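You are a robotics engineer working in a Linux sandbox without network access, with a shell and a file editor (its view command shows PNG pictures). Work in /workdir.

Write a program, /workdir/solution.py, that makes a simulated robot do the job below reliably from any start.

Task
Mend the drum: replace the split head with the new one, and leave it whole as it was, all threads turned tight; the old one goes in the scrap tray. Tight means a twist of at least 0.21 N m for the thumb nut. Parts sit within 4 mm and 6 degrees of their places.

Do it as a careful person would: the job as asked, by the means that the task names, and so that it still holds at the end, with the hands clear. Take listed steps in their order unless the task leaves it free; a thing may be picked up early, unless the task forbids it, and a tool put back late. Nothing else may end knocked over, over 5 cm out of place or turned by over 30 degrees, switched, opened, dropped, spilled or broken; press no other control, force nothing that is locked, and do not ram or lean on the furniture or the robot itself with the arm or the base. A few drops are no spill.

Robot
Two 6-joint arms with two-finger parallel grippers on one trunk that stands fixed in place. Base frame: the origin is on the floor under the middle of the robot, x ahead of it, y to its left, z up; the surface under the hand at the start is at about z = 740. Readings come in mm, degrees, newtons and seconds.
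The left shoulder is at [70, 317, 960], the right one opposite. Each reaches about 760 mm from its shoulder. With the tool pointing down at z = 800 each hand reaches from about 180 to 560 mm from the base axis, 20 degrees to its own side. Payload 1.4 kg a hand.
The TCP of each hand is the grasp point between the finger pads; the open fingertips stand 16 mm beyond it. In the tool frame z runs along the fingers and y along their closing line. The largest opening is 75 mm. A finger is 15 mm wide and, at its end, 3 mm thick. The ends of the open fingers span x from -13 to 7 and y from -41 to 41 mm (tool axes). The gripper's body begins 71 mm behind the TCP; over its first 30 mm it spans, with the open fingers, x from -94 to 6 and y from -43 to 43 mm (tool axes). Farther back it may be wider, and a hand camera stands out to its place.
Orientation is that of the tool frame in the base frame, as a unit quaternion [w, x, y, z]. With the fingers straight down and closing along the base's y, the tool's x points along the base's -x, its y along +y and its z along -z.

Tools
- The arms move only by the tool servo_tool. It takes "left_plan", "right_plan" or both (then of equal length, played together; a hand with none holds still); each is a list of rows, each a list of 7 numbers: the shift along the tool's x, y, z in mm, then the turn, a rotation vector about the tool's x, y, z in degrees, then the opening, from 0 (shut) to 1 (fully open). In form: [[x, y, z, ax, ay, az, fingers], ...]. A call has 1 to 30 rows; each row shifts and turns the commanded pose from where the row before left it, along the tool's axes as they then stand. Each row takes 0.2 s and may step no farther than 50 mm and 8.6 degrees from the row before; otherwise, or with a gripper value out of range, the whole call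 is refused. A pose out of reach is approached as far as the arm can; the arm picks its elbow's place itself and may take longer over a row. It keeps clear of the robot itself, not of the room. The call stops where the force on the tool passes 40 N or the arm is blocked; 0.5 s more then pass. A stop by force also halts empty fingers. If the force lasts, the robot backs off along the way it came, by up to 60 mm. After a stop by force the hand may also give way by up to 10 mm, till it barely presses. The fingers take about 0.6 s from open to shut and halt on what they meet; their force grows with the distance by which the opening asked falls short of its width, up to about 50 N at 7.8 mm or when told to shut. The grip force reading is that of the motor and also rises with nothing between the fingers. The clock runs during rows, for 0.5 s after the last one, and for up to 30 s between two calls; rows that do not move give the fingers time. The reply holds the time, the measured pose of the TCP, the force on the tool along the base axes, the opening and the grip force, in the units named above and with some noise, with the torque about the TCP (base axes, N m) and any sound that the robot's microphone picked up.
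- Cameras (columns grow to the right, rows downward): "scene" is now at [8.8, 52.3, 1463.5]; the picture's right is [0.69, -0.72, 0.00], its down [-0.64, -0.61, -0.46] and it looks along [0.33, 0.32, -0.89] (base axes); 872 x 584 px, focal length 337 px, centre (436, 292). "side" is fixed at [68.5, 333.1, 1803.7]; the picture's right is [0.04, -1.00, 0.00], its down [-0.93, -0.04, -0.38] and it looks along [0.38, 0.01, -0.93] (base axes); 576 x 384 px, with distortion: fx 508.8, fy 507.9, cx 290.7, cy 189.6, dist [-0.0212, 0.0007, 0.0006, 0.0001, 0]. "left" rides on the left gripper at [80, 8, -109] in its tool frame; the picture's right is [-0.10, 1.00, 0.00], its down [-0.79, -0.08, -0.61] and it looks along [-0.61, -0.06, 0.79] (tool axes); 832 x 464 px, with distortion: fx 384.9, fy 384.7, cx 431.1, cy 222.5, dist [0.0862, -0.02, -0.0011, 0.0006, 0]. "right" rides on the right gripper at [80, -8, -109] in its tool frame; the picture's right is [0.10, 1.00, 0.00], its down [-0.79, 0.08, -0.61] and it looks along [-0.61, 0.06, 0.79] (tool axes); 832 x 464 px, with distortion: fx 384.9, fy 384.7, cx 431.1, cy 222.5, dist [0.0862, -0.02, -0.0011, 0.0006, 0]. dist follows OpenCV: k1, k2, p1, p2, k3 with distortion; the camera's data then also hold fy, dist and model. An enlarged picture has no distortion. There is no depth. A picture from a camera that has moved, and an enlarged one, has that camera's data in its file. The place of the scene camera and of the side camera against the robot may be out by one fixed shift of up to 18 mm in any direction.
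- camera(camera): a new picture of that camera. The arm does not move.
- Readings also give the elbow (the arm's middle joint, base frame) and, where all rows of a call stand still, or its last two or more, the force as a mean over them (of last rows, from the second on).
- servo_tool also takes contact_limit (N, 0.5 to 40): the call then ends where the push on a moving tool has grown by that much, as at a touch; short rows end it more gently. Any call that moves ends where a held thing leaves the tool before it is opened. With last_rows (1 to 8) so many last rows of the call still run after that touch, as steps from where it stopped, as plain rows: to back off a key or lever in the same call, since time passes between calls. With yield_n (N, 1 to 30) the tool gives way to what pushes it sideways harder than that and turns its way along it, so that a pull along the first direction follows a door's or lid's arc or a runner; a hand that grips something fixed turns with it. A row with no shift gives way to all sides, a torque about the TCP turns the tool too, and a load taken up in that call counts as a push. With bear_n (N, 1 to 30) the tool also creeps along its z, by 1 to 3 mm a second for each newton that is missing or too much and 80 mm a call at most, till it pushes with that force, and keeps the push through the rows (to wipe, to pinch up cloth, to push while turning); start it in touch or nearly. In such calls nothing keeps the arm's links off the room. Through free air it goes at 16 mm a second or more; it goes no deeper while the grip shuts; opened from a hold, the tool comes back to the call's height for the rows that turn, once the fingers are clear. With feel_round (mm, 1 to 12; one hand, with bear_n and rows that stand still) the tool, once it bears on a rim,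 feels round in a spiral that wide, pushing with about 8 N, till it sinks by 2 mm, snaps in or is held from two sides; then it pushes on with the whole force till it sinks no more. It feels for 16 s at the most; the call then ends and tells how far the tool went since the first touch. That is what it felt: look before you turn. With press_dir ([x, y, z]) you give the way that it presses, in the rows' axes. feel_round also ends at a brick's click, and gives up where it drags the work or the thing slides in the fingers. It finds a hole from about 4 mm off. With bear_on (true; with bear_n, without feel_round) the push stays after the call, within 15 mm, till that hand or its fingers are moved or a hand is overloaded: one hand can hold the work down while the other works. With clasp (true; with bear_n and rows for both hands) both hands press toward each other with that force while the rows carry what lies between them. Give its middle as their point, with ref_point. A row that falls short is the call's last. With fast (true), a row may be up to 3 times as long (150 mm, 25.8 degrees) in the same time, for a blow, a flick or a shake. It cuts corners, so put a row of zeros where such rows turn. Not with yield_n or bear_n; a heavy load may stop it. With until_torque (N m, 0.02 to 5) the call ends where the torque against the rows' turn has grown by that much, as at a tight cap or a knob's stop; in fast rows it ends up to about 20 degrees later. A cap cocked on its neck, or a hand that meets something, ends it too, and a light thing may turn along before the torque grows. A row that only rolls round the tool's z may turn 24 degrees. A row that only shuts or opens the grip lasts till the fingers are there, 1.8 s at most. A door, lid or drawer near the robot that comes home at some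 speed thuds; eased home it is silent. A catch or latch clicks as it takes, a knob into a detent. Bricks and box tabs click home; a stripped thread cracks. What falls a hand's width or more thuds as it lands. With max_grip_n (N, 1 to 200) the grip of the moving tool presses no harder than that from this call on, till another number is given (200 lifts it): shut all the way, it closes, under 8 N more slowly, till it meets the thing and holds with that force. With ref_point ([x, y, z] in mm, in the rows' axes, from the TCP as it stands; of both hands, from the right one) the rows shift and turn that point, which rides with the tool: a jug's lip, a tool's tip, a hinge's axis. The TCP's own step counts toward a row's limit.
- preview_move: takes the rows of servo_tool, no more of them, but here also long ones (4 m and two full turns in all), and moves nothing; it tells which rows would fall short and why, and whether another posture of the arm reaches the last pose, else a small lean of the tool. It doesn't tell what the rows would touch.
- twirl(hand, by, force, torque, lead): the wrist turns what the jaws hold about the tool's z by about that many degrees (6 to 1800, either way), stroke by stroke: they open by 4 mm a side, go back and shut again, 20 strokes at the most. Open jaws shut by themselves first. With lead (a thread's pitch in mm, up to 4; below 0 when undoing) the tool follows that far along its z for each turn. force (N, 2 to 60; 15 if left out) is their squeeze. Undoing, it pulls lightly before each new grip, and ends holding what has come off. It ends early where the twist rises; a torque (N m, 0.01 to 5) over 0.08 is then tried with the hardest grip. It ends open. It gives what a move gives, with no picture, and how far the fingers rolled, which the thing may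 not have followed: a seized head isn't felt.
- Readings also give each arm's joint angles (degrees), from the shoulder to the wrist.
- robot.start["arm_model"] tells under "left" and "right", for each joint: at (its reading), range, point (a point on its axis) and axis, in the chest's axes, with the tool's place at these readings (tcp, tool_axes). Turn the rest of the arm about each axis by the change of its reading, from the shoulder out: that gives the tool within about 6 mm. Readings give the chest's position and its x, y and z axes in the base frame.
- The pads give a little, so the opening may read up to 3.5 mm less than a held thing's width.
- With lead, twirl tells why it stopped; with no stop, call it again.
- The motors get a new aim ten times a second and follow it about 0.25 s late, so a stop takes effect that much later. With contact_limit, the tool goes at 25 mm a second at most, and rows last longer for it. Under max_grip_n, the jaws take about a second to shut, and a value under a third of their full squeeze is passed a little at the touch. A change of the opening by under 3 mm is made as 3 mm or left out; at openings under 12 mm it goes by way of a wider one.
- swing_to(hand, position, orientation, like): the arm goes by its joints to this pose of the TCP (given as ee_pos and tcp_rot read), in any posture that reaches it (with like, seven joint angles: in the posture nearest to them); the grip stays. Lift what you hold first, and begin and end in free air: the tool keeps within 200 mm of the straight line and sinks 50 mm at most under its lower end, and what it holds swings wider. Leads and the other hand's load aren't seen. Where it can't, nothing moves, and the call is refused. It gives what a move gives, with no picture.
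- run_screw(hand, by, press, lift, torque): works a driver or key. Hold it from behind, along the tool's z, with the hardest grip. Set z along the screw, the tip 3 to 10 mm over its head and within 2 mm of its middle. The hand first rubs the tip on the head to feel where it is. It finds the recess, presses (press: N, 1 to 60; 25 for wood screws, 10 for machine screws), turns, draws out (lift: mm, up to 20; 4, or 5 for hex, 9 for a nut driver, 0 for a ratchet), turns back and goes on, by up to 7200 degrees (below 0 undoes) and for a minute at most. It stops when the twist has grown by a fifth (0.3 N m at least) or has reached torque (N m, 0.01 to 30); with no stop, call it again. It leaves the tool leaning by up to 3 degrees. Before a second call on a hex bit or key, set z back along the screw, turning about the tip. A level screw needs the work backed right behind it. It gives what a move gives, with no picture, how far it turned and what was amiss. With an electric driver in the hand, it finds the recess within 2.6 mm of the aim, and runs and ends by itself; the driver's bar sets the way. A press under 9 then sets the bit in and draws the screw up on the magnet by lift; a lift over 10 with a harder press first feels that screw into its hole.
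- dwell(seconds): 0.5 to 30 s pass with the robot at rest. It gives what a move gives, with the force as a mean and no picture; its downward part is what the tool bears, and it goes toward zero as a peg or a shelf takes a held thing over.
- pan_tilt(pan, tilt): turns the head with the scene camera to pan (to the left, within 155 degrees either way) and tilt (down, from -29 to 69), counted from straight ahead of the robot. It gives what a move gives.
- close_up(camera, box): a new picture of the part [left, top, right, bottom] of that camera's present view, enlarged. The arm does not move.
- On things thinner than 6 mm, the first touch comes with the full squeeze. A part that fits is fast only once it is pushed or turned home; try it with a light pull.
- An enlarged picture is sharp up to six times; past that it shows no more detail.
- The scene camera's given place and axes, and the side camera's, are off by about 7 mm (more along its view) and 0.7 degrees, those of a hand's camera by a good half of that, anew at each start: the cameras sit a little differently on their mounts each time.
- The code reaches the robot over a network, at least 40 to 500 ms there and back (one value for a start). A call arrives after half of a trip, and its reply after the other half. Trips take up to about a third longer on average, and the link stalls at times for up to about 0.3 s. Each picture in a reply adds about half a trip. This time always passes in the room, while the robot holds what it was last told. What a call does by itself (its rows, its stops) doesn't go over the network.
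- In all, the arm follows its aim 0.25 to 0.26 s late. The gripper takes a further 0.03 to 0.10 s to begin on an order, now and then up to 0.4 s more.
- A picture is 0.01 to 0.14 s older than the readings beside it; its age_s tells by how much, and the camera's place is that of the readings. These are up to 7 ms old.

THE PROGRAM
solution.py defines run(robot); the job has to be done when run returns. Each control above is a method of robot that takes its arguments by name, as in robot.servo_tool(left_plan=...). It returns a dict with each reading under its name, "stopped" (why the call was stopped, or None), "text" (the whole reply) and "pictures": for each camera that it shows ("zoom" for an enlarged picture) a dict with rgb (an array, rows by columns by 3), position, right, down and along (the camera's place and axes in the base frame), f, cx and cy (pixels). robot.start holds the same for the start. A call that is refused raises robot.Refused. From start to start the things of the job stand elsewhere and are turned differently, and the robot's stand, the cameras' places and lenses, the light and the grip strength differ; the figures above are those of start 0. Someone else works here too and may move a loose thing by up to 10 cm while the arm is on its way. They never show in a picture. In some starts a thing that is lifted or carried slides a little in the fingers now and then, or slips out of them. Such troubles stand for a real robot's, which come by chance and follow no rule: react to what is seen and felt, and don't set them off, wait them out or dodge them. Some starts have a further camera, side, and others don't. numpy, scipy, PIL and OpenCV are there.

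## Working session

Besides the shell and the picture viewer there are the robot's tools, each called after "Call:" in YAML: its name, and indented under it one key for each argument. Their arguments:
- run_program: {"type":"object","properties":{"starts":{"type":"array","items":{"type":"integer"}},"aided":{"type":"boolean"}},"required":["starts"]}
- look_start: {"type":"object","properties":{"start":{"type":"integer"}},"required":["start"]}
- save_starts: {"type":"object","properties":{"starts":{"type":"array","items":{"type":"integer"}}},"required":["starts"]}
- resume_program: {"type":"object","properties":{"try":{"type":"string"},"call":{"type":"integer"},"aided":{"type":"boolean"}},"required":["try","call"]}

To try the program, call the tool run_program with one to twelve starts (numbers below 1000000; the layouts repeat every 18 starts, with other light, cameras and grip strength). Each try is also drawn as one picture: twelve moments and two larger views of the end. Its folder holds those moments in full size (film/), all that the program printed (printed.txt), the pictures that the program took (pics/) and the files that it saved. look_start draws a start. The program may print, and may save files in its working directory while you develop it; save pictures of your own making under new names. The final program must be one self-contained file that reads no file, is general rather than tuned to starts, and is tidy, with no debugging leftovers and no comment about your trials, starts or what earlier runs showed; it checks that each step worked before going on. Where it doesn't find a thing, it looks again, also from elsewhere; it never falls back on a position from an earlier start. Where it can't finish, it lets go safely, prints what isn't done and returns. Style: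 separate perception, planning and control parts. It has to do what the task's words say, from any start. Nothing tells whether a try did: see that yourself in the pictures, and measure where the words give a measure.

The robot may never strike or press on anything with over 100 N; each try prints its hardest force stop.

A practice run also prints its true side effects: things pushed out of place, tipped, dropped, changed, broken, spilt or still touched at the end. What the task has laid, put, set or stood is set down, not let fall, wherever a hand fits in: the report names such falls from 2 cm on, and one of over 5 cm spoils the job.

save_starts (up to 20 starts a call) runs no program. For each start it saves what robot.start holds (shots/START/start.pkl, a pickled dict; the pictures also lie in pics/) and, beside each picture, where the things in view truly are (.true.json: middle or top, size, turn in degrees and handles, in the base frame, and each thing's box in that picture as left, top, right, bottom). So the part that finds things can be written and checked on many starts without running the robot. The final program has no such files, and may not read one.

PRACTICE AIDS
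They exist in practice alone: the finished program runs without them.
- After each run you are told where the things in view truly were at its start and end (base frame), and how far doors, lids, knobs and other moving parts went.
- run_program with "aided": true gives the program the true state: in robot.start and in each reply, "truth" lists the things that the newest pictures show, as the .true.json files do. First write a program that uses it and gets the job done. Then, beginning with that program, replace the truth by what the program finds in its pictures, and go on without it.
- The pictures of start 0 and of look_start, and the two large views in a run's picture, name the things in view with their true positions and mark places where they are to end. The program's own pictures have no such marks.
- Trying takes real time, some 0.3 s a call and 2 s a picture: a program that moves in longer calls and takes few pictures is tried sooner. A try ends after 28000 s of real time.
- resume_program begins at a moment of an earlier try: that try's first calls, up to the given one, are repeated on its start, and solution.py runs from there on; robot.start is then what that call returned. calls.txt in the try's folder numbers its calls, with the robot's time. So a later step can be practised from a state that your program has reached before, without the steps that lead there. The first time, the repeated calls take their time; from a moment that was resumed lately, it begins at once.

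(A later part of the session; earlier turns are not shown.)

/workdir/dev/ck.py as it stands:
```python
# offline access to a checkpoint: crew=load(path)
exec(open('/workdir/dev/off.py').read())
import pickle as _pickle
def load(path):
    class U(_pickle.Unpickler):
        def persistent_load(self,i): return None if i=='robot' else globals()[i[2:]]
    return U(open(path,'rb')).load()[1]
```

```bash
cd /workdir && cat src/75_hoop.py src/80_heads.py src/90_job.py
```

```text
# ======================================================================================
# The job: the hoop
# ======================================================================================

class HoopWork:
    """Carries the hoop by a pinch on its wall."""

    def __init__(self, crew, side):
        self.crew, self.world, self.eyes = crew, crew.world, crew.eyes
        self.arm = crew.take_arm(side)

    def enter(self, grip):
        """Bring the open fingers round the hoop's wall, however it lies; returns the hoop's pose."""
        arm, world = self.arm, self.world
        arm.travel(arm.joints(world.pose("hoop") @ shift(z=35) @ grip), HOOP_CLEAR)
        self.eyes.confirm(arm, "drum" if "hoop" in world.fitted else "hoop")
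        arm.settle(world.pose("hoop") @ grip, 6, free=True)
        return world.pose("hoop")

    def take(self, grip):
        """Pinch the hoop and lift it clear of the rods."""
        arm, world, hoop = self.arm, self.world, self.enter(grip)
        arm.hold("hoop", shift(y=arm.miss(hoop @ grip)[1]) @ inv(arm.tool) @ hoop)
        world.remove("hoop")
        rise = 38
        if flat_distance(hoop[:3, 3], world.place("drum")[:3, 3]) < 2 * ROD_CIRCLE:
            rise = max(rise, TABLE + ROD_TOP + 35 - apply(hoop, HOOP.rim)[:, 2].min())
            world.touch()
        arm.hoist(rise, 4, opening=0, free=True)
        self.eyes.check_load(arm)

    def let_go(self):
        self.arm.relax()
        self.arm.unload()
        self.arm.glide(shift(z=40) @ self.arm.tool, step=10, opening=HOOP_CLEAR)

    def slide_home(self, grip):
        """Slide the finished drum by its hoop toward the place from which it has crept."""
        arm, world = self.arm, self.world
        self.enter(grip)
        arm.grip(0)
        goal = world.place("home") @ inv(world.place("drum")) @ arm.tool
        moved = inv(arm.tool) @ world.place("drum")
        arm.glide(goal, step=3)
        note('SLIDE miss', arm.miss(goal), arm.force)  #DBG
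        world.estimator.put("drum", arm.tool @ moved)
        world.touch()
        self.let_go()

    def set_down(self, spot):
        arm = self.arm
        arm.travel(arm.joints(shift(z=25) @ spot @ inv(arm.load_pose)))
        self.eyes.check_load(arm)
        if not arm.lower(spot @ inv(arm.load_pose)):
            raise Mishap("the hoop did not meet the table")
        self.world.stand("hoop", levelled(arm.tool @ arm.load_pose, TABLE))
        self.let_go()
        self.eyes.confirm(arm, "hoop")

    def offset(self, quarter):
        """The held hoop's pose in the drum's frame."""
        return inv(self.world.place("drum") @ quarter) @ self.arm.tool @ self.arm.load_pose

    def measure(self, quarter):
        """Where each hole of the held hoop is against the foot of its rod."""
        arm = self.arm
        if arm.width < 1 or not self.eyes.sight(arm):
            self.eyes.check_load(arm)
            self.eyes.look(arm, "drum")
        return np.array([(self.offset(quarter) @ rod_pose(i) - rod_pose(i))[:3, 3] for i in range(4)])

    def put_on(self, quarter):
        """Thread the four ears over the rods; where they rest on the tips, other turns of the hoop are tried too."""
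        arm, world, lead = self.arm, self.world, np.eye(4)
        turns = itertools.cycle([quarter @ turn(z=yaw) for yaw in (0, 1.5, -1.5, 0)])

        def goal(height):
            return world.place("drum", height) @ quarter @ lead @ inv(arm.load_pose)

        self.eyes.look(self.eyes.scene, "drum")
        arm.travel(arm.joints(goal(ROD_TOP + 25)))
        self.eyes.check_load(arm)
        self.measure(quarter)
        for attempt in range(12):
            arm.glide(goal(ROD_TOP + 8), step=3)
            miss = self.offset(quarter)
            holes = self.measure(quarter)
            note('HOVER', attempt, holes.ravel(), 'miss', miss[:2, 3], round(heading(miss[:, 0]), 1))  #DBG
            if np.linalg.norm(holes[:, :2], axis=1).max() < 1.6 + 0.15 * attempt:
                arm.glide(goal(ROD_TOP - 3), step=2)
                arm.wind(goal(ROD_TOP - 3), ROD_TOP - HOOP_SEAT + 1, 1.5 + 0.1 * attempt, 2)
                world.touch()
                holes = self.measure(quarter)
                note('DOWN', attempt, holes.ravel(), arm.force)  #DBG
                if holes[:, 2].max() < ROD_TOP - 8 and holes[:, 2].mean() < HOOP_SEAT + 5:
                    world.fitted["hoop"] = SEATS["hoop"]
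                    self.let_go()
                    return
                quarter = next(turns)
            lead = lead @ upright(-0.7 * miss[0, 3], -0.7 * miss[1, 3], 0, -0.7 * heading(miss[:, 0]))
            arm.glide(goal(ROD_TOP + 25), step=6)
        raise Mishap("the hoop does not go over the rods")


# ======================================================================================
# The job: the heads
# ======================================================================================

class HeadWork:
    """Carries a head by its edge, with the hand coming from the side."""

    def __init__(self, crew, name, source, target):
        self.world, self.eyes, self.name = crew.world, crew.eyes, name
        if crew.load:
            roll = 90 if crew.arm.load_pose[1, 2] * tool_turn(0, 90, 90)[2, 1] > 0 else -90
            self.taking = self.leaving = plan_side_grip(self.world, crew.arm.reach.holding(), roll, target)[1]
        else:
            _, self.taking, self.leaving = plan_head_move(self.world, crew.reaches, source, target)
        if self.leaving is None:
            raise Mishap(f"no arm can carry the {name} from the {source} to the {target}")
        fresh = self.leaving.side not in crew.calibrated
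        self.arm = crew.take_arm(self.leaving.side)
        if fresh and not crew.load:
            _, *grips = plan_head_move(self.world, [self.arm.reach], source, target)
            self.taking, self.leaving = grips if grips[1] else (self.taking, self.leaving)
        note('HEAD', source, self.taking.side, self.taking.roll, self.taking.azimuth, self.taking.pitch, self.leaving.azimuth, self.leaving.pitch, 't', self.arm.reply['t'])  #DBG

    def enter(self, name, level, depth):
        """Bring the open fingers round the head's edge; returns where that edge is."""
        arm, grip = self.arm, self.taking

        def edge():
            return grip.edge(self.world.place(name, level)[:3, 3])
        arm.travel(arm.joints(grip.pose(edge() + 25 * UP, -25, HEAD_CLEAR)), HEAD_CLEAR)
        self.eyes.confirm(arm, name)
        arm.glide(grip.pose(edge() - 4 * UP, -20, HEAD_CLEAR), step=6, free=True)
        self.eyes.look(arm, name, doubts=Eyes.DOUBTS[:2])
        T = grip.pose(edge() - 4 * UP, depth, HEAD_CLEAR)
        arm.glide(T, step=4)
        note('   enter miss', arm.miss(T), arm.force)  #DBG
        if np.linalg.norm(arm.miss(T)) > 9:
            raise Mishap(f"the fingers did not get round the {self.name}")
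        return edge()

    def lift(self, depth, rise, drift=(0, 0, 0)):
        """Close on the head, which then lies flat between the pads, and raise it."""
        arm, flat = self.arm, SideGrip(self.arm.name, self.taking.roll, 0, 0)
        arm.grip(0)
        by_ring = arm.width < HEAD_HEIGHT - 5
        arm.hold(self.name, inv(flat.pose(flat.edge(np.zeros(3)), *((5, arm.width + 1) if by_ring else (depth, HEAD_HEIGHT)))))
        self.world.remove(self.name)
        arm.hoist(rise, 6, drift, free=True)
        self.eyes.check_load(arm)

    def tilted(self, edge, lever, more=0.0):
        """Where the near edge is once the head, hinged so far ahead of it, lies along the fingers."""
        tilt = np.radians(self.taking.pitch + more)
        return edge + lever * (np.sin(tilt) * UP + (1 - np.cos(tilt)) * self.taking.ahead)

    def take_from_shell(self):
        """Tilt the head up on the lower finger until it lies along the fingers, and only then close them."""
        arm, grip = self.arm, self.taking
        edge = self.enter("drum", HEAD_SEAT, SHALLOW - 1)
        self.world.touch()
        arm.glide(grip.pose(edge + 20 * UP, SHALLOW, HEAD_CLEAR), step=4)
        arm.glide(grip.pose(self.tilted(edge, HEAD_RADIUS + SHELL_RADIUS, 1), SHALLOW + 5, HEAD_HEIGHT), step=4)
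        self.lift(SHALLOW + 3, 40, 3 * grip.ahead)

    def take_from_rest(self):
        arm, world, grip = self.arm, self.world, self.taking
        q = plan_view(arm.reach, arm.mount, world.place(self.name, 40)[:3, 3], 0, 280, 40)
        if q is not None:
            arm.travel(q, Arm.FULL_WIDTH)
            self.eyes.confirm(arm, self.name)
        edge = self.enter(self.name, NEW_HEAD_LEVEL, DEEP)
        arm.glide(grip.pose(self.tilted(edge, 125), DEEP, HEAD_HEIGHT), step=4)
        world.stand("rest", world.place(self.name))
        self.lift(DEEP, 45)

    def open(self):
        """Let the held head down on the lower finger."""
        self.arm.unload()
        self.arm.grip(24)
        self.arm.grip(HEAD_CLEAR)

    def leave_in_tray(self):
        """Stand the far edge on the tray's floor, then lower the near edge on the lower finger."""
        arm, world, grip = self.arm, self.world, self.leaving

        def touching():
            T = grip.pose(tray_edge(world, grip), SHALLOW, HEAD_HEIGHT)
            return shift(z=TABLE + TRAY_FLOOR - apply(T @ arm.load_pose, HEAD.rim)[:, 2].min()) @ T
        self.eyes.look(self.eyes.scene, "tray")
        arm.travel(arm.joints(shift(z=35) @ touching()))
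        self.eyes.check_load(arm)
        self.eyes.confirm(arm, "tray")
        arm.glide(shift(z=-5) @ touching(), step=5)
        edge, rises = tray_edge(world, grip), np.arange(10.0, 30, 3)
        self.open()
        free = arm.reach.ease([grip.pose(edge + rise * UP, SHALLOW, HEAD_CLEAR) for rise in rises], HEAD_CLEAR) > 3
        rise = rises[np.argmax(free)] if free.any() else rises[-1]
        world.stand(self.name, shift(*(edge + HEAD_RADIUS * grip.ahead)), (8, 8, 1))
        arm.glide(grip.pose(edge + rise * UP, SHALLOW, HEAD_CLEAR), step=5)
        arm.glide(grip.pose(edge + (rise + 4) * UP, -12, HEAD_CLEAR), step=4)
        arm.glide(grip.pose(edge + 70 * UP, -12, HEAD_CLEAR), step=10)

    def lay_on_shell(self):
        """Hook the far side of the collar over the shell, then let the near side down on the lower finger."""
        arm, world, grip = self.arm, self.world, self.leaving

        def hooking(beyond, above):
            """The tool pose that has the collar's far lip so far beyond and above the shell's far rim."""
            lying = grip.turn @ arm.load_pose
            lip = apply(lying, SHELL_RADIUS * unit((grip.ahead @ lying[:3, :3]) * [1, 1, 0]))
            return shift(*(world.place("drum", SHELL_TOP + above)[:3, 3] + (SHELL_RADIUS + beyond) * grip.ahead - lip)) @ grip.turn
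        self.eyes.look(self.eyes.scene, "drum")
        arm.travel(arm.joints(hooking(4, 35)))
        for above in (10, -10):
            self.eyes.check_load(arm)
            self.eyes.look(arm, "drum", doubts=Eyes.DOUBTS[:2])
            self.eyes.sight(arm)
            arm.glide(hooking(4, above), step=4)
        arm.glide(hooking(-5, -13), step=2)
        world.touch()
        world.fitted[self.name] = SEATS[self.name]
        edge, across = grip.edge(world.place("drum", HEAD_SEAT)[:3, 3]), np.cross(UP, grip.ahead)
        edge += across * ((hooking(0, 0)[:3, 3] - edge) @ across)
        self.open()
        for rise, depth, step in ((SHELL_TOP - HEAD_SEAT + 6, 5, 4), (-3, 3, 3), (-3, -20, 5), (30, -25, 10)):
            arm.glide(grip.pose(edge + rise * UP, depth, HEAD_CLEAR), step=step)


def nudge_head(crew, name, T):
    """Push a head that lies askew on the shell, with the pose T in the drum's frame, toward its seat."""
    world = crew.world
    side, (high, clear, centred) = needed(plan_nudge(world, crew.reaches, crew.arm.name, T), f"no finger can push the {name} over")
    world.fitted[name] = T
    arm = crew.take_arm(side)
    arm.travel(arm.joints(world.place("drum") @ high), 0)
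    crew.eyes.confirm(arm, "drum")
    arm.settle(world.place("drum") @ clear, 8, free=True)
    arm.glide(world.place("drum") @ centred, step=2)
    note('NUDGE', side, untwist(T), 'miss', arm.miss(world.place("drum") @ centred), arm.force)  #DBG
    world.touch()
    world.fitted[name] = SEATS[name]
    for stop in (clear, high):
        arm.glide(world.place("drum") @ stop, step=8)


# ======================================================================================
# The job as a whole
# ======================================================================================

class Job:
    """The steps of the repair. Each one starts from what the world holds, so it can be repeated after a mishap."""

    TRIES = 9

    def __init__(self, robot):
        self.crew = Crew(robot)
        self.world = self.crew.world
        self.setbacks = (Mishap, robot.Refused, ValueError, cv2.error)
        self.tightened = [0] * 4                        # how often each nut has been drawn up
        self.steps = [("find the parts", self.crew.survey),
                      ("take the thumb nuts off", self.remove_nuts),
                      ("take the hoop off", self.remove_hoop),
                      ("put the split head in the scrap tray", self.scrap_old_head),
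                      ("lay the new head on the shell", self.fit_new_head),
                      ("put the hoop back", self.fit_hoop),
                      ("put the thumb nuts back", self.fit_nuts),
                      ("tighten the thumb nuts", self.tighten_nuts),
                      ("leave the drum in its place", self.bring_drum_home),
                      ("check the drum", self.check)]

    def nut_order(self, rods, crosswise=False):
        crew = self.crew
        order = plan_nut_order(self.world, crew.reaches, crew.arm and crew.arm.name, rods, crosswise)
        return sorted(order, key=lambda i: NUTS[i] != crew.load)

    def remove_nuts(self):
        crew, world = self.crew, self.world
        world.remove("hoop's place")
        plan = plan_hoop(world, crew.reaches, crew.eye)
        if plan:
            world.stand("hoop's place", plan[2])
        keep_out = head_room(world, crew.reaches)
        for i in self.nut_order([i for i, name in enumerate(NUTS) if not world.stands_on(name, 0)]):
            if NUTS[i] in world.fitted:
                NutWork(crew, i).take_off()
            NutCarry(crew, i, keep_out).stand()
        world.remove("hoop's place")

    def take_hoop(self):
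        crew = self.crew
        if not crew.load:
            side, grip = needed(plan_hoop_take(self.world, crew.reaches, crew.eye), "no arm can take the hoop")
            HoopWork(crew, side).take(grip)

    def remove_hoop(self):
        crew, world = self.crew, self.world
        if "hoop" in world.fitted:
            side, grip, spot = needed(plan_hoop(world, crew.reaches, crew.eye), "no arm can carry the hoop to a free place")
            HoopWork(crew, side).take(grip)
        else:
            self.take_hoop()
            spot = plan_hoop_spot(world, crew.reaches, crew.arm.name, inv(crew.arm.load_pose), crew.arm.tool)[1]
        HoopWork(crew, crew.arm.name).set_down(needed(spot, "there is no place for the hoop"))

    def pose_on_drum(self, name):
        """The pose in the drum's frame of a part that should lie on the drum."""
        T = self.crew.fitted_pose(name)
        if not near_seat(name, T):
            self.world.lose(name, self.world.pose(name))
            raise Mishap(f"the {name} is not seen on its seat")
        return T

    def seat_head(self, name):
        """See that a head lies level on the shell, pushing it over where it does not; returns whether it does."""
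        for _ in range(4):
            T = self.pose_on_drum(name)
            if on_seat(name, T):
                return True
            nudge_head(self.crew, name, T)
        return False

    def scrap_old_head(self):
        crew, world = self.crew, self.world
        if "old head" in world.fitted:
            self.seat_head("old head")
        if "old head" not in world.standing:
            work = HeadWork(crew, "old head", "drum", "tray")
            if not crew.load:
                work.take_from_shell()
            work.leave_in_tray()
            if not crew.find("old head"):
                world.lose("old head", world.pose("old head"))
                raise Mishap("the split head is not seen in the scrap tray")
        if not world.stands_on("old head", TRAY_FLOOR):
            raise Unfinished("the split head does not lie in the scrap tray")

    def fit_new_head(self):
        crew, world = self.crew, self.world
        if "new head" in world.standing and not world.stands_on("new head", NEW_HEAD_LEVEL):
            raise Unfinished("the new head lies where no finger gets under it")
        if "new head" not in world.fitted:
            work = HeadWork(crew, "new head", "rest", "drum")
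            if not crew.load:
                work.take_from_rest()
            work.lay_on_shell()
        if not self.seat_head("new head"):
            raise Mishap("the new head does not lie level on the shell")

    def fit_hoop(self):
        crew, world = self.crew, self.world
        for _ in range(4):
            if "hoop" in world.fitted and on_seat("hoop", self.pose_on_drum("hoop")):
                return
            self.take_hoop()
            quarter = plan_hoop_quarter(world, crew.arm.reach, inv(crew.arm.load_pose), crew.eye)
            HoopWork(crew, crew.arm.name).put_on(quarter)
        raise Mishap("the hoop does not lie level on the head")

    def fit_nuts(self):
        world = self.world
        down = NUT_SEAT + NutWork.SLACK + 0.1
        rods = [i for i, name in enumerate(NUTS) if name not in world.fitted or world.fitted[name][2, 3] > down]
        for i in self.nut_order(rods):
            if NUTS[i] not in world.fitted:
                NutCarry(self.crew, i).fetch()
            NutWork(self.crew, i).run_down()

    def tighten_nuts(self):
        """Three times round, crosswise, since each nut eases its neighbours as it draws the hoop down."""
        for done, turn_on in enumerate((NutWork.snug, NutWork.prove, NutWork.tighten)):
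            for i in self.nut_order([i for i in range(4) if self.tightened[i] == done], crosswise=True):
                turn_on(NutWork(self.crew, i))
                self.tightened[i] += 1

    def bring_drum_home(self):
        crew, world = self.crew, self.world
        for _ in range(4):
            if not crew.find("drum"):
                raise Mishap("the drum is not seen")
            note('astray', world.astray()[:2, 3], heading(world.astray()[:, 0]))  #DBG
            if world.share_astray() < 0.6:
                return
            side, grip = needed(plan_hoop_take(world, crew.reaches, crew.eye), "no arm can take the drum by its hoop")
            HoopWork(crew, side).slide_home(grip)
        if world.share_astray() > 0.95:
            raise Unfinished("the drum has crept from its place")

    def check(self):
        for name in ("hoop", *NUTS):
            if not any(on_seat(name, self.crew.fitted_pose(name)) for _ in range(2)):
                raise Unfinished(f"the {name} is not seen on its seat")

    def persist(self, step):
        """Carry a step out, looking again and repeating it after each mishap."""
        mishaps, trouble = collections.Counter(), None
        while max(mishaps.values(), default=0) < self.TRIES:
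            try:
                if trouble and self.crew.arm:
                    self.crew.recover()
                return step()
            except self.setbacks as mishap:
                trouble = str(mishap)
                mishaps[len(self.world.fitted), sum(self.tightened)] += 1
                print(f"Trying again: {trouble}")
                trace()  #DBG
        raise Unfinished(trouble)

    def withdraw(self):
        """Set down what is held and take the hands clear, as far as that can be done."""
        crew = self.crew
        for _ in range(3):
            try:
                if crew.load:
                    crew.put_aside()
                if crew.arm and not crew.load:
                    crew.arm.back_off()
                    crew.park(crew.arm)
                return
            except self.setbacks as mishap:
                print(f"While withdrawing: {mishap}")

    def do(self):
        while self.steps:
            try:
                checkpoint(self)  #DBG
                self.persist(self.steps[0][1])
            except Unfinished as reason:
                self.withdraw()
                print(f"Stopped because {reason}. Not done: {', '.join(text for text, _ in self.steps)}.")
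                return
            del self.steps[0]
        self.withdraw()
        print("The drum is mended.")


def run(robot):
    Job(robot).do()
```

```bash
cd /workdir && cat src/65_crew.py; sed -n 1,410p src/45_plans.py | grep -n "^def \|^class " 
```

```text
# ======================================================================================
# Control: both arms together
# ======================================================================================

class Crew:
    """Both arms and the cameras. One arm works at a time while the other is parked at its side."""

    def __init__(self, robot):
        self.robot, self.world = robot, World()
        self.arms = {side: Arm(robot, side, self.world) for side in ("left", "right")}
        self.scene = SceneCamera(robot)
        self.eyes = Eyes(self.world, self.scene, list(self.arms.values()))
        self.arm, self.calibrated = None, set()

    @property
    def load(self):
        return self.arm and self.arm.load

    @property
    def reaches(self):
        """Of both arms, as they are with empty hands."""
        return [arm.reach.holding() for arm in self.arms.values()]

    @property
    def eye(self):
        """Where the scene camera is when it faces the drum."""
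        return apply(turn(z=heading(self.world.place("drum")[:3, 3]) - self.scene.first[0]), self.scene.lens.pose[:3, 3])

    def park(self, arm):
        goal = PARKED * [1 if arm.name == "left" else -1, 1, 1, 1, 1, 1]
        if np.abs(arm.aim - goal).max() > 3:
            if "drum" not in self.world.estimator.slots:
                arm.travel(np.r_[arm.aim[0], goal[1:]], rest=0)
            arm.travel(goal, rest=0)
        points = np.array([arm.kin.base, *arm.kin.frames(arm.q)[0], arm.tool[:3, 3]])
        balls = np.vstack([np.linspace(a, b, 4) for a, b in zip(points[1:3], points[2:4])] + [points[[0, 4, 5]]])
        for other in self.arms.values():
            if other is not arm:
                other.reach.other_arm = np.column_stack([balls, np.full(len(balls), 65)])

    def take_arm(self, side):
        """Make one arm the working one."""
        self.park(self.arms["right" if side == "left" else "left"])
        self.arm = self.arms[side]
        if side not in self.calibrated:
            self.calibrate(self.arm)
        return self.arm

    def overview(self, pan, tilt):
        """A picture of the table from above; pan counts from the way in which the head first looked."""
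        self.scene.turn_to(self.scene.first[0] + pan, tilt)
        pic = self.scene.picture()
        box = glare_box(pic)
        return self.scene.picture(box) if box else pic

    def overviews(self):
        """Pictures of the table from one place after another, with the arms out of the way."""
        for arm in self.arms.values():
            self.park(arm)
        yield self.overview(0, 60)
        if "side" in self.robot.start["pictures"]:
            yield head_picture(self.robot.camera(camera="side")["pictures"]["side"])
        for pan, tilt in ((25, 52), (-25, 52), (55, 45), (-55, 45)):
            yield self.overview(pan, tilt)

    def survey(self):
        """Find the drum, the new head, the tray, the leaflet and the table's top."""
        world = self.world
        for pic in self.overviews():
            drum = find_drum(pic, pic.pose)
            if drum is None:
                continue
            colours = Colours(pic, pic.pose, drum)
            head, tray = find_new_head(pic, pic.pose, colours, drum), find_tray(pic, pic.pose, colours)
            if head is not None and tray is not None:
                break
        else:
            raise Mishap("the drum, the new head and the tray are not all seen")
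        round_things = [(drum, 118, 105), (head, 100, 47)]
        table, leaflet = map_table(pic, pic.pose, colours, round_things)
        bounds = table_outline(table)
        for pan in (35, -35):
            pic = self.overview(pan, 58)
            table |= bounds & map_table(pic, pic.pose, Colours(pic, pic.pose, drum), round_things)[0]
        world.table, world.leaflet, world.surveyed = distance_from(~table), distance_from(leaflet), drum[:3, 3]
        world.estimator.put("drum", drum, (20, 20, 2))
        world.estimator.put("tray", tray, (20, 20, 2))
        world.stand("new head", levelled(head, TABLE + NEW_HEAD_LEVEL), (20, 20, 2))
        for mark in ("survey", "home"):
            world.estimator.mark(mark, "drum")
        for name in ("drum", "new head", "tray"):
            self.eyes.look(self.scene, name)

    def calibrate(self, arm):
        """Learn where the camera sits against the fingers, and the arm's errors from views round the drum."""
        views, fingers_seen = 0, False
        for turned, lean, distance in ((0, 10, 320), (50, 20, 260), (90, 0, 260), (0, 40, 250), (-50, 20, 260), (-90, 0, 260)):
            q = plan_view(arm.reach, arm.mount, self.world.place("drum", 80)[:3, 3], turned, distance, lean)
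            if q is None:
                continue
            arm.travel(q, Arm.FULL_WIDTH)
            if not fingers_seen:
                fit = locate(arm.picture(masked=False), Fingers(arm.width), inv(arm.given_mounts[0]),
                             np.diag(np.square([4, 4, 4, 0.3, 0.3, 0.3])))
                note('fingers', fit.support, untwist(inv(arm.given_mounts[0]) @ inv(fit.T)))  #DBG
                fingers_seen = fit.holds(0.5)
                arm.mount = inv(fit.T) if fingers_seen else arm.mount
            views += fingers_seen and self.eyes.look(arm, "drum")
        if views < 3:
            raise Mishap(f"the {arm.name} hand's camera does not find the drum")
        self.calibrated.add(arm.name)
        note('errors', self.world.estimator.x[self.world.estimator.slots[arm.name]][:18], 'drum', self.world.place("drum")[:2, 3])  #DBG

    def viewers(self, point, distance=320.0, lean=10.0):
        """Yields the scene camera and then, if the hands are empty, their cameras looking at a point from several sides."""
        if not self.load:
            self.park(self.arm)
        yield self.scene
        for side in sorted(self.calibrated, key=lambda side: side != self.arm.name) if not self.load else ():
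            for turned in (0, 60, -60):
                q = plan_view(self.arms[side].reach, self.arms[side].mount, point, turned, distance, lean)
                if q is not None:
                    self.take_arm(side).travel(q, Arm.FULL_WIDTH)
                    yield self.arm

    def find(self, name):
        """Look for a level thing near its last place and then widely, from one place after another."""
        return any(self.eyes.look(viewer, name, self.eyes.view_of(viewer, name, margin))
                   for viewer in self.viewers(self.world.place(name, 40)[:3, 3])
                   for margin in ((25, 130) if viewer is self.scene else (25,)))

    def fitted_pose(self, name):
        """The pose in the drum's frame of a part on the drum, seen with the hands clear; None if it is not there."""
        for viewer in itertools.islice(self.viewers(self.world.place("drum", 80)[:3, 3], 300, 30), 2):
            T = self.eyes.fitted_pose(viewer, name)
            if T is not None:
                return T
        return None

    def find_lost(self, name):
        """Find a part that is not where it was: back on the drum, or lying somewhere round its last place."""
        world, last = self.world, middle_of(SHAPES[name], self.world.lost[name])
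        if flat_distance(last, (world.place("drum") @ SEATS[name])[:3, 3]) < 45 and near_seat(name, self.fitted_pose(name)):
            world.fitted[name] = shift(z=THREAD * (name in NUTS)) @ SEATS[name]
        else:
            near = np.r_[last[:2], TABLE + world.ground(last) + 15]
            if not any(self.eyes.search(viewer, name, near, radius) for viewer in self.viewers(near)
                       for radius in ((130, 400) if viewer is self.scene else (160,))):
                raise Unfinished(f"the {name} is not found any more")
            world.just_found.add(name)
        del world.lost[name]

    def recover(self):
        """Back away from whatever went wrong and look at everything again."""
        arm, world = self.arm, self.world
        world.touch()
        with contextlib.suppress(Mishap):
            arm.relax()
        if arm.load and not arm.gripping:
            world.lose(arm.load, arm.tool @ arm.load_pose)
            arm.unload()
        with contextlib.suppress(Mishap):
            arm.back_off()
        self.find("drum")
        if self.load:
            return
        for name in ("tray", *world.standing):
            if name in AS_FOUND:
                self.eyes.look(self.scene, name)
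            elif not isinstance(SHAPES[name], Block) and not world.toppled(name):
                self.find(name)
        for name in set(NUTS) & set(world.fitted):
            if world.fitted[name][2, 3] > NUT_SEAT + THREAD - 1 and not near_seat(name, self.fitted_pose(name)):
                world.lose(name, world.pose(name))
        for name in list(world.lost):
            self.find_lost(name)

    def put_aside(self):
        """Set whatever the working hand holds down on a free part of the table, tilted as it is."""
        arm = self.arm
        found = roomy_spots(self.world, arm.reach, SHAPES[arm.load], arm.load_pose, arm.tool)
        T = needed(next(found, None), f"there is no place for the {arm.load}")[0]
        arm.travel(arm.joints(shift(z=25) @ T))
        arm.lower(T)
        arm.relax()
        self.world.lay(arm.load, arm.tool @ arm.load_pose)
        arm.unload()
14:def nut_grip(foot, azimuth, lean):
18:def held_lean(load_pose):
23:def setting(shape, load_pose, tool, place):
29:def carrying(load_pose, place, azimuth):
35:class Pinch:
53:class Strokes:
61:def plan_strokes(world, reaches, i):
77:def pinch_ease(world, reach, name, pinches):
94:def plan_slip(world, reach, i, load_pose, least=1.5):
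106:def plan_fetch(world, reaches, i):
120:def plan_righting(world, reaches, name):
135:def plan_any_pinch(world, reaches, name):
150:def plan_nut_order(world, reaches, side, rods, crosswise=False):
161:def plan_view(reach, mount, target, turned=0.0, distance=250.0, lean=10.0):
173:def free_places(world, radius, height, near, keep_out=()):
188:def spots(reach, places, grips, width, apart=80.0):
201:def nut_spots(world, reach, load_pose, near, keep_out):
212:def roomy_spots(world, reach, shape, load_pose, tool):
221:def plan_laying(world, reaches, reach, name, load_pose, tool):
243:def hoop_grips(lean):
250:def hoop_ease(reach, poses, ignore):
254:def hoop_merit(world, reach, poses, eye):
261:def quarter_merits(world, reach, grips, eye):
267:def plan_hoop_quarter(world, reach, grip, eye):
271:def hoop_takes(world, reach, eye):
283:def plan_hoop_take(world, reaches, eye):
292:class SideGrip:
312:def tray_edge(world, grip):
319:def head_stations(world, where, grip):
333:def plan_side_grip(world, reach, roll, where):
349:def plan_head_move(world, reaches, source, target):
360:def plan_nudge(world, reaches, side, head):
374:def head_room(world, reaches):
385:def plan_hoop_spot(world, reaches, side, grip, start):
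400:def plan_hoop(world, reaches, eye):
```

```bash
cd /workdir && cat dev/fall.py dev/fall.sh; cat dev/x_drop.py
```

```text
# offline test of the fallen-part search on recorded pictures
import sys,re,glob,time
exec(open('/workdir/dev/ck.py').read())
import json
def seen(*a): pass
import functools
@functools.cache
def numbers(R):
    L=_pickle.load(open(R+'/log.pkl','rb')); nums=sorted({int(os.path.basename(f).split('_')[0]) for f in glob.glob(R+'/pics/*.png')})
    calls=[i for i,(n,kw,r) in enumerate(L) if r.get('pictures')]
    if len(nums)==len(calls)-1: calls=calls[1:]
    return dict(zip(calls,nums))
def data(run,n):
    n=numbers(run)[n]
    f=glob.glob(f'{run}/pics/{n:03d}_*.json')[0]; d=json.load(open(f)); d['rgb']=cv2.imread(f[:-4]+'png')[...,::-1]; return d
def cases():
    for run in sorted(glob.glob('/workdir/runs/03[4-9]_*')):
        ck=None; last=None
        for l in open(run+'/notes.txt'):
            if l.startswith('CHECKPOINT'): ck=l.split()[1]
            m=re.match(r' fallen (hoop|new head|old head) # (\d+) sup (\S+).*true \[(.*)\] (\S+) (\S+)',l)
            if not m or int(m[2]) not in numbers(run): continue
            true=np.array(eval(m[4])); d=data(run,int(m[2]))
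            if d['position'][2]<1300 or last is not None and np.linalg.norm(true-last)<8: continue
            last=true; yield run,ck,m[1],int(m[2]),true,int(m[5]),int(m[6])
def setup(run,ck,name,n):
    crew=load(f'{run}/ck_{ck}.pkl'); W=crew.world; W.just_found=set(); W.missed=[]
    if name=='new head': W.stand('rest',W.place(name))
    W.remove(name); W.remove("hoop's place"); W.touch()
    L=_pickle.load(open(run+'/log.pkl','rb'))
    def true(nm,upto):
        for _,_,r in L[upto::-1]:
            for x in (r.get('truth') or {'things':[]})['things'] if isinstance(r.get('truth'),dict) else r.get('truth') or []:
                if x['name']==nm: return x
    est=[re.search(r'# (\d+) .*est \[ *(\S+) +(\S+) *\] (\S+)',l) for l in open(run+'/notes.txt') if l.startswith(' look drum')]
    m=[m for m in est if int(m[1])<n][-1]
    W.estimator.put('drum',upright(float(m[2]),float(m[3]),TABLE,float(m[4])))
    pic=head_picture(data(run,n)); crew.scene.given=pic.pose
    crew.eyes.look(crew.scene,'drum',pic,Eyes.DOUBTS[:2])
    t=true('split head' if name=='hoop' and ck=='2' else 'small drum shell',n)
    return crew,W,pic,W.place('drum')[:3,3]*[1,1,0]-np.array(t['centre'])*[1,1,0]
if __name__=='__main__':
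  for k,(run,ck,name,n,true,yaw,tilt) in enumerate(cases()):
    if len(sys.argv)>1 and k%2!=int(sys.argv[1]): continue
    crew,W,pic,off=setup(run,ck,name,n); out=[]
    def fallen(name,pic,fit,T,camera,others): out.append((fit,T,pic,camera,others))
    def view(viewer,centre=None,radius=0):
        p=head_picture(data(run,n)); crew.scene.given=p.pose; return p
    crew.eyes.view=view; t=time.time()
    near=W.place('drum',90)[:3,3] if ck=='2' else W.place('rest',46)[:3,3] if name=='new head' else true+[15,15,0]
    ok=crew.eyes.search(crew.scene,name,near,130); fit,T,pic,camera,others=out[-1]
    e=middle_of(SHAPES[name],T)-off-true
    print(k,run[-12:],n,name[:4],'ok' if ok else 'NO','sup %.2f n %d'%(fit.support,fit.count),'err',e.round().astype(int),'tilt %.0f/%d'%(tilt_of(T),tilt),'%.0fs'%(time.time()-t),'***'*int(np.linalg.norm(e)>7),flush=True)
    img=np.ascontiguousarray(pic.rgb[...,::-1]).copy()
    for p in visible_edges(pic,SHAPES[name],inv(camera)@T,others)[1]: cv2.circle(img,tuple(np.rint(p*16).astype(int)),12,(0,0,255),-1,cv2.LINE_AA,4)
    cv2.imwrite(f'/tmp/fall_{k}.jpg',img)
cd /workdir; (python3 dev/fall.py 0 > /tmp/a.txt 2>/tmp/err.txt & python3 dev/fall.py 1 > /tmp/b.txt 2>/dev/null; wait); sort -n /tmp/a.txt /tmp/b.txt | sed 's/  */ /g; s/_start/_/' | cut -c1-100; tail -3 /tmp/err.txt
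def main(robot):
    """development only: lets parts fall just after they are lifted, to practise the recovery"""
    job=Job(robot); rng=np.random.default_rng(int(abs(robot.start['right_ee_pos'][0])*10)+SEED)
    kind=int(rng.integers(2)) if KIND is None else KIND; note('KIND',kind); todo=[]
    check=Eyes.check_load
    def check_load(self,arm,pic=None):
        check(self,arm,pic)
        caller=__import__('sys')._getframe(1).f_code.co_name
        if arm.load in todo and caller in ('take','lift','lift_off','pick_up'):
            todo.remove(arm.load); opening=arm.opening; nut=arm.load in NUTS
            move=rng.uniform(0,30 if nut else 12)*direction(rng.uniform(0,360))+rng.uniform(-12,15)*UP
            if arm.kin.margin(arm.joints(shift(*move)@arm.tool))>2: arm.glide(shift(*move)@arm.tool,8)
            note('DROP',arm.load,move)
            try:
                arm.grip(arm.width+(10 if nut else 25)); robot.dwell(seconds=1); arm.grip(opening)
            except Mishap: pass
            if arm.gripping and not nut:
                arm.grip(45); arm.glide(arm.tool@shift(z=-25),12); arm.grip(opening)
            raise Mishap('dropped on purpose')
    Eyes.check_load=check_load
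    plan=PLANS[kind](rng)
    try:
        for k in range(max(plan)+1):
            todo[:]=plan.get(k,[]); checkpoint(job); job.persist(job.steps[0][1]); del job.steps[0]
        print('ok',kind)
    except Unfinished as e: print('FAILED',kind,k,e); note('FAILED',kind,k,e)
    job.withdraw()
KIND=0; SEED=1
PLANS=[lambda r:{2:['hoop']*2,3:['old head'],4:['new head'],5:['hoop']},
       lambda r:{1:[NUTS[i] for i in r.permutation(4)[:3]],2:['hoop']*2,3:['old head']}]
```

```bash
cd /workdir && sed -n 160,410p src/45_plans.py
```

```text
def plan_view(reach, mount, target, turned=0.0, distance=250.0, lean=10.0):
    """Joint values from which the hand's camera has the target beyond its fingertips; None if there are none.
    turned counts from the arm's own line to the target."""
    sight, line = rotvec((0, -28, 0)) @ UP, heading(target - reach.kin.base)
    options = [(abs(a) / 15 + abs(b - lean) / 10 + abs(d) / 25, tool_turn(line + turned + a, b), distance + d)
               for a in (0, -20, 20, -45, 45) for b in (-10, 0, 10, 20, 30, 40, 50, 60) for d in (0, -30, 30, -60, 60, 110)]
    options.sort(key=lambda option: option[0])
    q = reach.joints(np.array([shift(*(target - apply(R, mount[:3, 3] + d * sight))) @ R for _, R, d in options]))
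    good = np.flatnonzero(reach.room(q, 75) > 20)
    return q[good[0]] if len(good) else None


def free_places(world, radius, height, near, keep_out=()):
    """Bare places on the table for a round thing, the handiest first; keep_out holds balls that the arms need."""
    places = np.dstack([TopView.GRID, np.full(TopView.CELLS, TABLE)])[::3, ::3].reshape(-1, 3)
    edge = TopView.lookup(world.table, world.on_map(places)) - radius
    bare = (edge > 12) & (np.abs(apply(inv(world.place("tray")), places)).max(1) > TRAY_HALF)
    places, edge = places[bare], edge[bare]
    balls = np.column_stack([places + 15 * UP, np.full(len(places), radius)])
    gap = np.minimum(world.clearance(balls, ["table"]), body_clearance(balls)) - 35
    for x in (x for x in keep_out if x[2] - x[3] < TABLE + height + 40):
        beside = np.hypot(*(places - x[:3]).T[:2]) - radius
        gap = np.minimum(gap, corner_distance(beside - 15, x[2] - TABLE - height) - x[3] - 12)
    cost = np.linalg.norm(places - near, axis=1) - 3 * np.minimum(edge, 70) - 3 * np.minimum(gap, 30) - 12 * np.minimum(gap, 0)
    return places[gap > -25][np.argsort(cost[gap > -25])]


def spots(reach, places, grips, width, apart=80.0):
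    """Yields places where a held thing can be set down, well apart, each with its free tool poses, the best first.
    grips(place) lists the tool poses to choose from."""
    places = places[np.linalg.norm(places - reach.kin.base, axis=1) < 760]
    while len(places):
        poses = np.array(grips(places[0]))
        ease = np.minimum(reach.ease(poses, width, ["table"]), reach.ease(shift(z=50) @ poses, width))
        ease = np.minimum(ease, 12) * (reach.holding().ease(poses, width) > 2)
        if ease.max() > 8:
            yield places[0], poses[ease > 8][np.argsort(-ease[ease > 8], kind="stable")]
        places = places[np.linalg.norm(places - places[0], axis=1) > (apart if ease.max() > 8 else 15)]


def nut_spots(world, reach, load_pose, near, keep_out):
    """Yields (place, azimuth) for standing a held nut on the table."""
    def grips(place):
        return [carrying(load_pose, place, heading(place - reach.kin.base) + aside) for aside in ASIDE]

    if abs(held_lean(load_pose)) < 55:
        places = free_places(world, KNOB_RADIUS + 10, NUT_HEIGHT, near, keep_out)
        for place, poses in spots(reach, places, grips, NUT_WIDE + 5):
            yield place, heading(poses[0][:, 1]) - 90


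def roomy_spots(world, reach, shape, load_pose, tool):
    """Yields, for one roomy place after another, the tool poses that set a held thing down tilted as at a given one."""
    def grips(place):
        return [setting(shape, load_pose, turn(z=yaw) @ tool, place) for yaw in range(0, 360, 20)]

    places = free_places(world, max(shape.radius + 15, 55), 50, (2 * tool[:3, 3] + reach.kin.base) / 3)
    return (poses for _, poses in spots(reach, places, grips, NUT_WIDE))


def plan_laying(world, reaches, reach, name, load_pose, tool):
    """The tool pose that lays a held nut down where the next pinch will right it best; None if there is no place.
    The hand may lean so that the nut comes to lie on its side, keep the tilt of its present pose, or point down."""
    lean, options, here = held_lean(load_pose), [(np.inf, None)], shift(*tool[:3, 3])
    on_side = here @ tool_turn(0, max(lean - np.sign(lean) * np.clip(abs(lean), NUT_LYING, 90), -28))
    for tilted in [on_side] * bool(45 < abs(lean) < 145) + [tool, here @ tool_turn(0, 10)]:
        for poses in itertools.islice(roomy_spots(world, reach, NUT, load_pose, tilted), 5):
            for T in poses:
                world.lay(name, nut_at_rest(T @ load_pose))
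                options.append((plan_righting(world, reaches, name)[0], T))
                world.remove(name)
            if min(cost for cost, _ in options) < 30:
                return min(options, key=lambda option: option[0])[1]
    return min(options, key=lambda option: option[0])[1]


# --- the hoop

HOOP_CLEAR = 24.0                       # opening at which the fingers pass on both sides of the hoop's wall
FITTED = ("drum", "hoop's wall", "ear", *(f"knob {i}" for i in range(4)))


def hoop_grips(lean):
    """Tool poses in the hoop's frame that pinch its wall from above between two ears, the best first."""
    at = shift(HOOP_WALL, 0, 10.5 + 5 * np.sin(np.radians(lean)))
    return np.array([quarter @ turn(z=45 + aside) @ at @ tool_turn(way, lean) @ shift(*-TIPS)
                     for aside in (0, -15, 15) for way in (90, -90) for quarter in QUARTERS])


def hoop_ease(reach, poses, ignore):
    return np.minimum(reach.ease(poses, HOOP_CLEAR, ignore), reach.ease(shift(z=45) @ poses, HOOP_CLEAR, ignore))


def hoop_merit(world, reach, poses, eye):
    """How well tool poses suit the hoop on the drum: they are free, and the scene camera sees past the arm."""
    ease = hoop_ease(reach, poses, (*FITTED, "hoop"))
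    hidden = reach.hidden_share(shift(z=25) @ poses, apply(world.place("drum", ROD_TOP), HOOP.rim), eye)
    return np.where(ease > 5, ease - 30 * hidden, -np.inf)


def quarter_merits(world, reach, grips, eye):
    """The merit of each grip for each quarter turn of the hoop on the drum; its former turn is preferred."""
    drum = world.place("drum", HOOP_SEAT)
    return np.array([hoop_merit(world, reach, drum @ quarter @ grips, eye) - 8 * (k > 0) for k, quarter in enumerate(QUARTERS)])


def plan_hoop_quarter(world, reach, grip, eye):
    return QUARTERS[quarter_merits(world, reach, grip[None], eye).argmax()]


def hoop_takes(world, reach, eye):
    """Yields (cost, grip) for each lean at which a hand can take the hoop from where it lies and work at the drum."""
    ignore = ("hoop", *FITTED) if world.ground(world.pose("hoop")[:3, 3]) > HEAD_SEAT else ("hoop",)
    for lean in (0, 15, 30):
        grips = hoop_grips(lean)
        ease = hoop_ease(reach, world.pose("hoop") @ grips, ignore)
        merit = quarter_merits(world, reach, grips, eye).max(0) + np.minimum(ease - 8, 0) - np.arange(len(grips)) / 16
        merit[ease < 3] = -np.inf
        if merit.max() > -np.inf:
            yield lean / 3 - merit.max() / 2, grips[merit.argmax()]


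def plan_hoop_take(world, reaches, eye):
    """(side, grip) for taking the hoop; None if no arm can."""
    options = [(cost, reach.side, grip) for reach in reaches for cost, grip in hoop_takes(world, reach, eye)]
    note('  hoop take', [(round(o[0]), o[1][0]) for o in options])  #DBG
    return min(options, key=lambda option: option[0])[1:] if options else None


# --- the heads

class SideGrip:
    """A hand that points at a head from the side and a little from above, one finger over its edge and one under it."""

    def __init__(self, side, roll, azimuth, pitch):
        self.side, self.roll, self.azimuth, self.pitch = side, roll, azimuth, pitch
        self.ahead, self.turn = direction(azimuth), tool_turn(azimuth, 90 - pitch, roll)

    def edge(self, centre):
        return centre - HEAD_RADIUS * self.ahead

    def pose(self, edge, depth, width):
        """The tool pose that has a point on the lower pad, so far behind its tip, at an opening."""
        return shift(*edge) @ self.turn @ shift(-TIPS[0], np.sign(self.turn[2, 1]) * width / 2, depth - TIPS[2])


HEAD_CLEAR = 34.0                       # opening at which the fingers pass round a head's edge
HEAD_WAYS = (("drum", "tray"), ("rest", "drum"))
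SHALLOW, DEEP = 8.0, 18.0               # how far the lower finger reaches under a head on the shell, and on its rest


def tray_edge(world, grip):
    """Where the near edge of a head lies when the head is at the tray's far side."""
    tray = world.place("tray", TRAY_FLOOR)
    room = (TRAY_HALF - 10 - HEAD_RADIUS) / np.abs(grip.ahead @ tray[:3, :2]).max()
    return grip.edge(tray[:3, 3] + room * grip.ahead)


def head_stations(world, where, grip):
    """The tool poses that the hand passes through as it takes or leaves a head, and what it may touch there."""
    if where == "drum":
        edge, ignore = grip.edge(world.place("drum", HEAD_SEAT)[:3, 3]), FITTED
        steps = (-4, SHALLOW), (-4, -20), (25, -25), (160 * np.sin(np.radians(grip.pitch)) + 20, DEEP)
    elif where == "rest":
        edge, ignore = grip.edge(world.place("new head", NEW_HEAD_LEVEL)[:3, 3]), ("new head", *FITTED[1:])
        steps = (-4, DEEP), (-4, -20), (25, -25), (70, DEEP)
    else:
        edge, ignore = tray_edge(world, grip), FITTED[1:]
        steps = (2 * HEAD_RADIUS * np.sin(np.radians(grip.pitch)) + 35, SHALLOW), (25, SHALLOW), (32, -12), (70, -12)
    return [grip.pose(edge + rise * UP, depth, HEAD_CLEAR) for rise, depth in steps], ignore


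def plan_side_grip(world, reach, roll, where):
    """(cost, grip) of the flattest free side grip at the drum, the rest or the tray."""
    best = np.inf, None
    for pitch in {"drum": (10, 14, 18, 22, 26), "rest": (10, 14, 18, 22), "tray": (20, 26, 32, 38, 44, 50)}[where]:
        grips = [SideGrip(reach.side, roll, azimuth, pitch) for azimuth in range(-150, 151, 3)]
        stations = [head_stations(world, where, grip) for grip in grips]
        ease = reach.ease([poses for poses, _ in stations], HEAD_CLEAR, stations[0][1]).min(1)
        ease = np.minimum(ease, (np.roll(ease, 1) + ease + np.roll(ease, -1)).clip(0) / 3 + 1)
        cost = pitch / (3 if where == "tray" else 1) - 1.5 * min(ease.max(), 9)
        if ease.max() > 2.5 and cost < best[0]:
            best = cost, grips[ease.argmax()]
        if ease.max() >= 9:
            break
    return best


def plan_head_move(world, reaches, source, target):
    """(cost, grip, grip): the side grips of one arm at the two ends of a head's way; None where there are none."""
    options = [(999.0, None, None)]
    for reach, roll in itertools.product(reaches, (-90, 90)):
        cost, take = plan_side_grip(world, reach, roll, source)
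        if take:
            more, leave = plan_side_grip(world, reach, roll, target)
            options.append((cost + more, take, leave))
    return min(options, key=lambda option: option[0])


def plan_nudge(world, reaches, side, head):
    """(side, poses) for shut fingers that come down beside the low side of a head and push it to the shell's middle;
    None if no arm can. The head's pose and the tool's are in the drum's frame."""
    low, options = heading(head[:2, 3] + 40 * head[:2, 2]), []
    for reach, aside, way, lean in itertools.product(reaches, (0, -12, 12, -24, 24, -36, 36), (90, -90), (0, 15, 30)):
        clear = HEAD_RADIUS + head[:3, 3] @ direction(low + aside) + 18
        poses = [turn(z=low + aside) @ shift(radius, 0, HEAD_SEAT + rise) @ tool_turn(way, lean) @ shift(*-TIPS)
                 for radius, rise in ((clear, 55), (clear, -5), (HEAD_RADIUS + 3, -5))]
        ease = reach.ease(world.place("drum") @ poses, 0, ["drum"]).min()
        if ease > 4:
            options.append((abs(aside) / 6 + lean / 8 + 3 * (reach.side != side) - min(ease, 8), reach.side, poses))
    return min(options, key=lambda option: option[0])[1:] if options else None


def head_room(world, reaches):
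    """Balls for the room that the hands and the heads will need as the heads are changed."""
    balls = [np.zeros((0, 4))]
    for way in HEAD_WAYS:
        for where, grip in zip(way, filter(None, plan_head_move(world, reaches, *way)[1:])):
            reach = next(reach for reach in reaches if reach.side == grip.side)
            balls += list(reach.balls(reach.joints(np.array(head_stations(world, where, grip)[0])), HEAD_CLEAR))
            note('  head plan', where, grip.side, grip.roll, grip.azimuth, grip.pitch)  #DBG
    return np.vstack(balls)


def plan_hoop_spot(world, reaches, side, grip, start):
    """(cost, pose) of the place on the table where a hand, coming from a tool pose, parks the hoop so that it least
    hinders the change of heads."""
    carrier = next(reach for reach in reaches if reach.side == side).holding(rim_balls(HOOP, inv(grip)))
    places = free_places(world, EAR_REACH - 12, HOOP_HEIGHT, world.place("drum")[:3, 3])
    found = spots(carrier, places, lambda place: [upright(*place, yaw) @ grip for yaw in range(0, 360, 20)], HOOP_CLEAR)
    options = [(np.inf, None)]
    for rank, (_, (T, *_)) in enumerate(itertools.islice(found, 3)):
        cost = 2 * rank + 60 * (not carrier.goes_plainly(start, shift(z=25) @ T))
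        world.stand("hoop's place", T @ inv(grip))
        options.append((cost + sum(plan_head_move(world, reaches, *way)[0] for way in HEAD_WAYS), T @ inv(grip)))
        world.remove("hoop's place")
    return min(options, key=lambda option: option[0])


def plan_hoop(world, reaches, eye):
    """(side, grip, the hoop's pose on the table) for taking the hoop off the drum; None if no arm can."""
    options = []
    for reach in reaches:
        for cost, grip in hoop_takes(world, reach, eye):
            more, spot = plan_hoop_spot(world, reaches, reach.side, grip, shift(z=60) @ world.pose("hoop") @ grip)
            options += [(cost + more, reach.side, grip, spot)] * (spot is not None)
            if any(option[1] == reach.side for option in options) and min(option[0] for option in options) < 16:
                break
    note('  hoop options', [(round(o[0]), o[1][0], o[3][:2, 3].round()) for o in options])  #DBG
    return min(options, key=lambda option: option[0])[1:] if options else None
```

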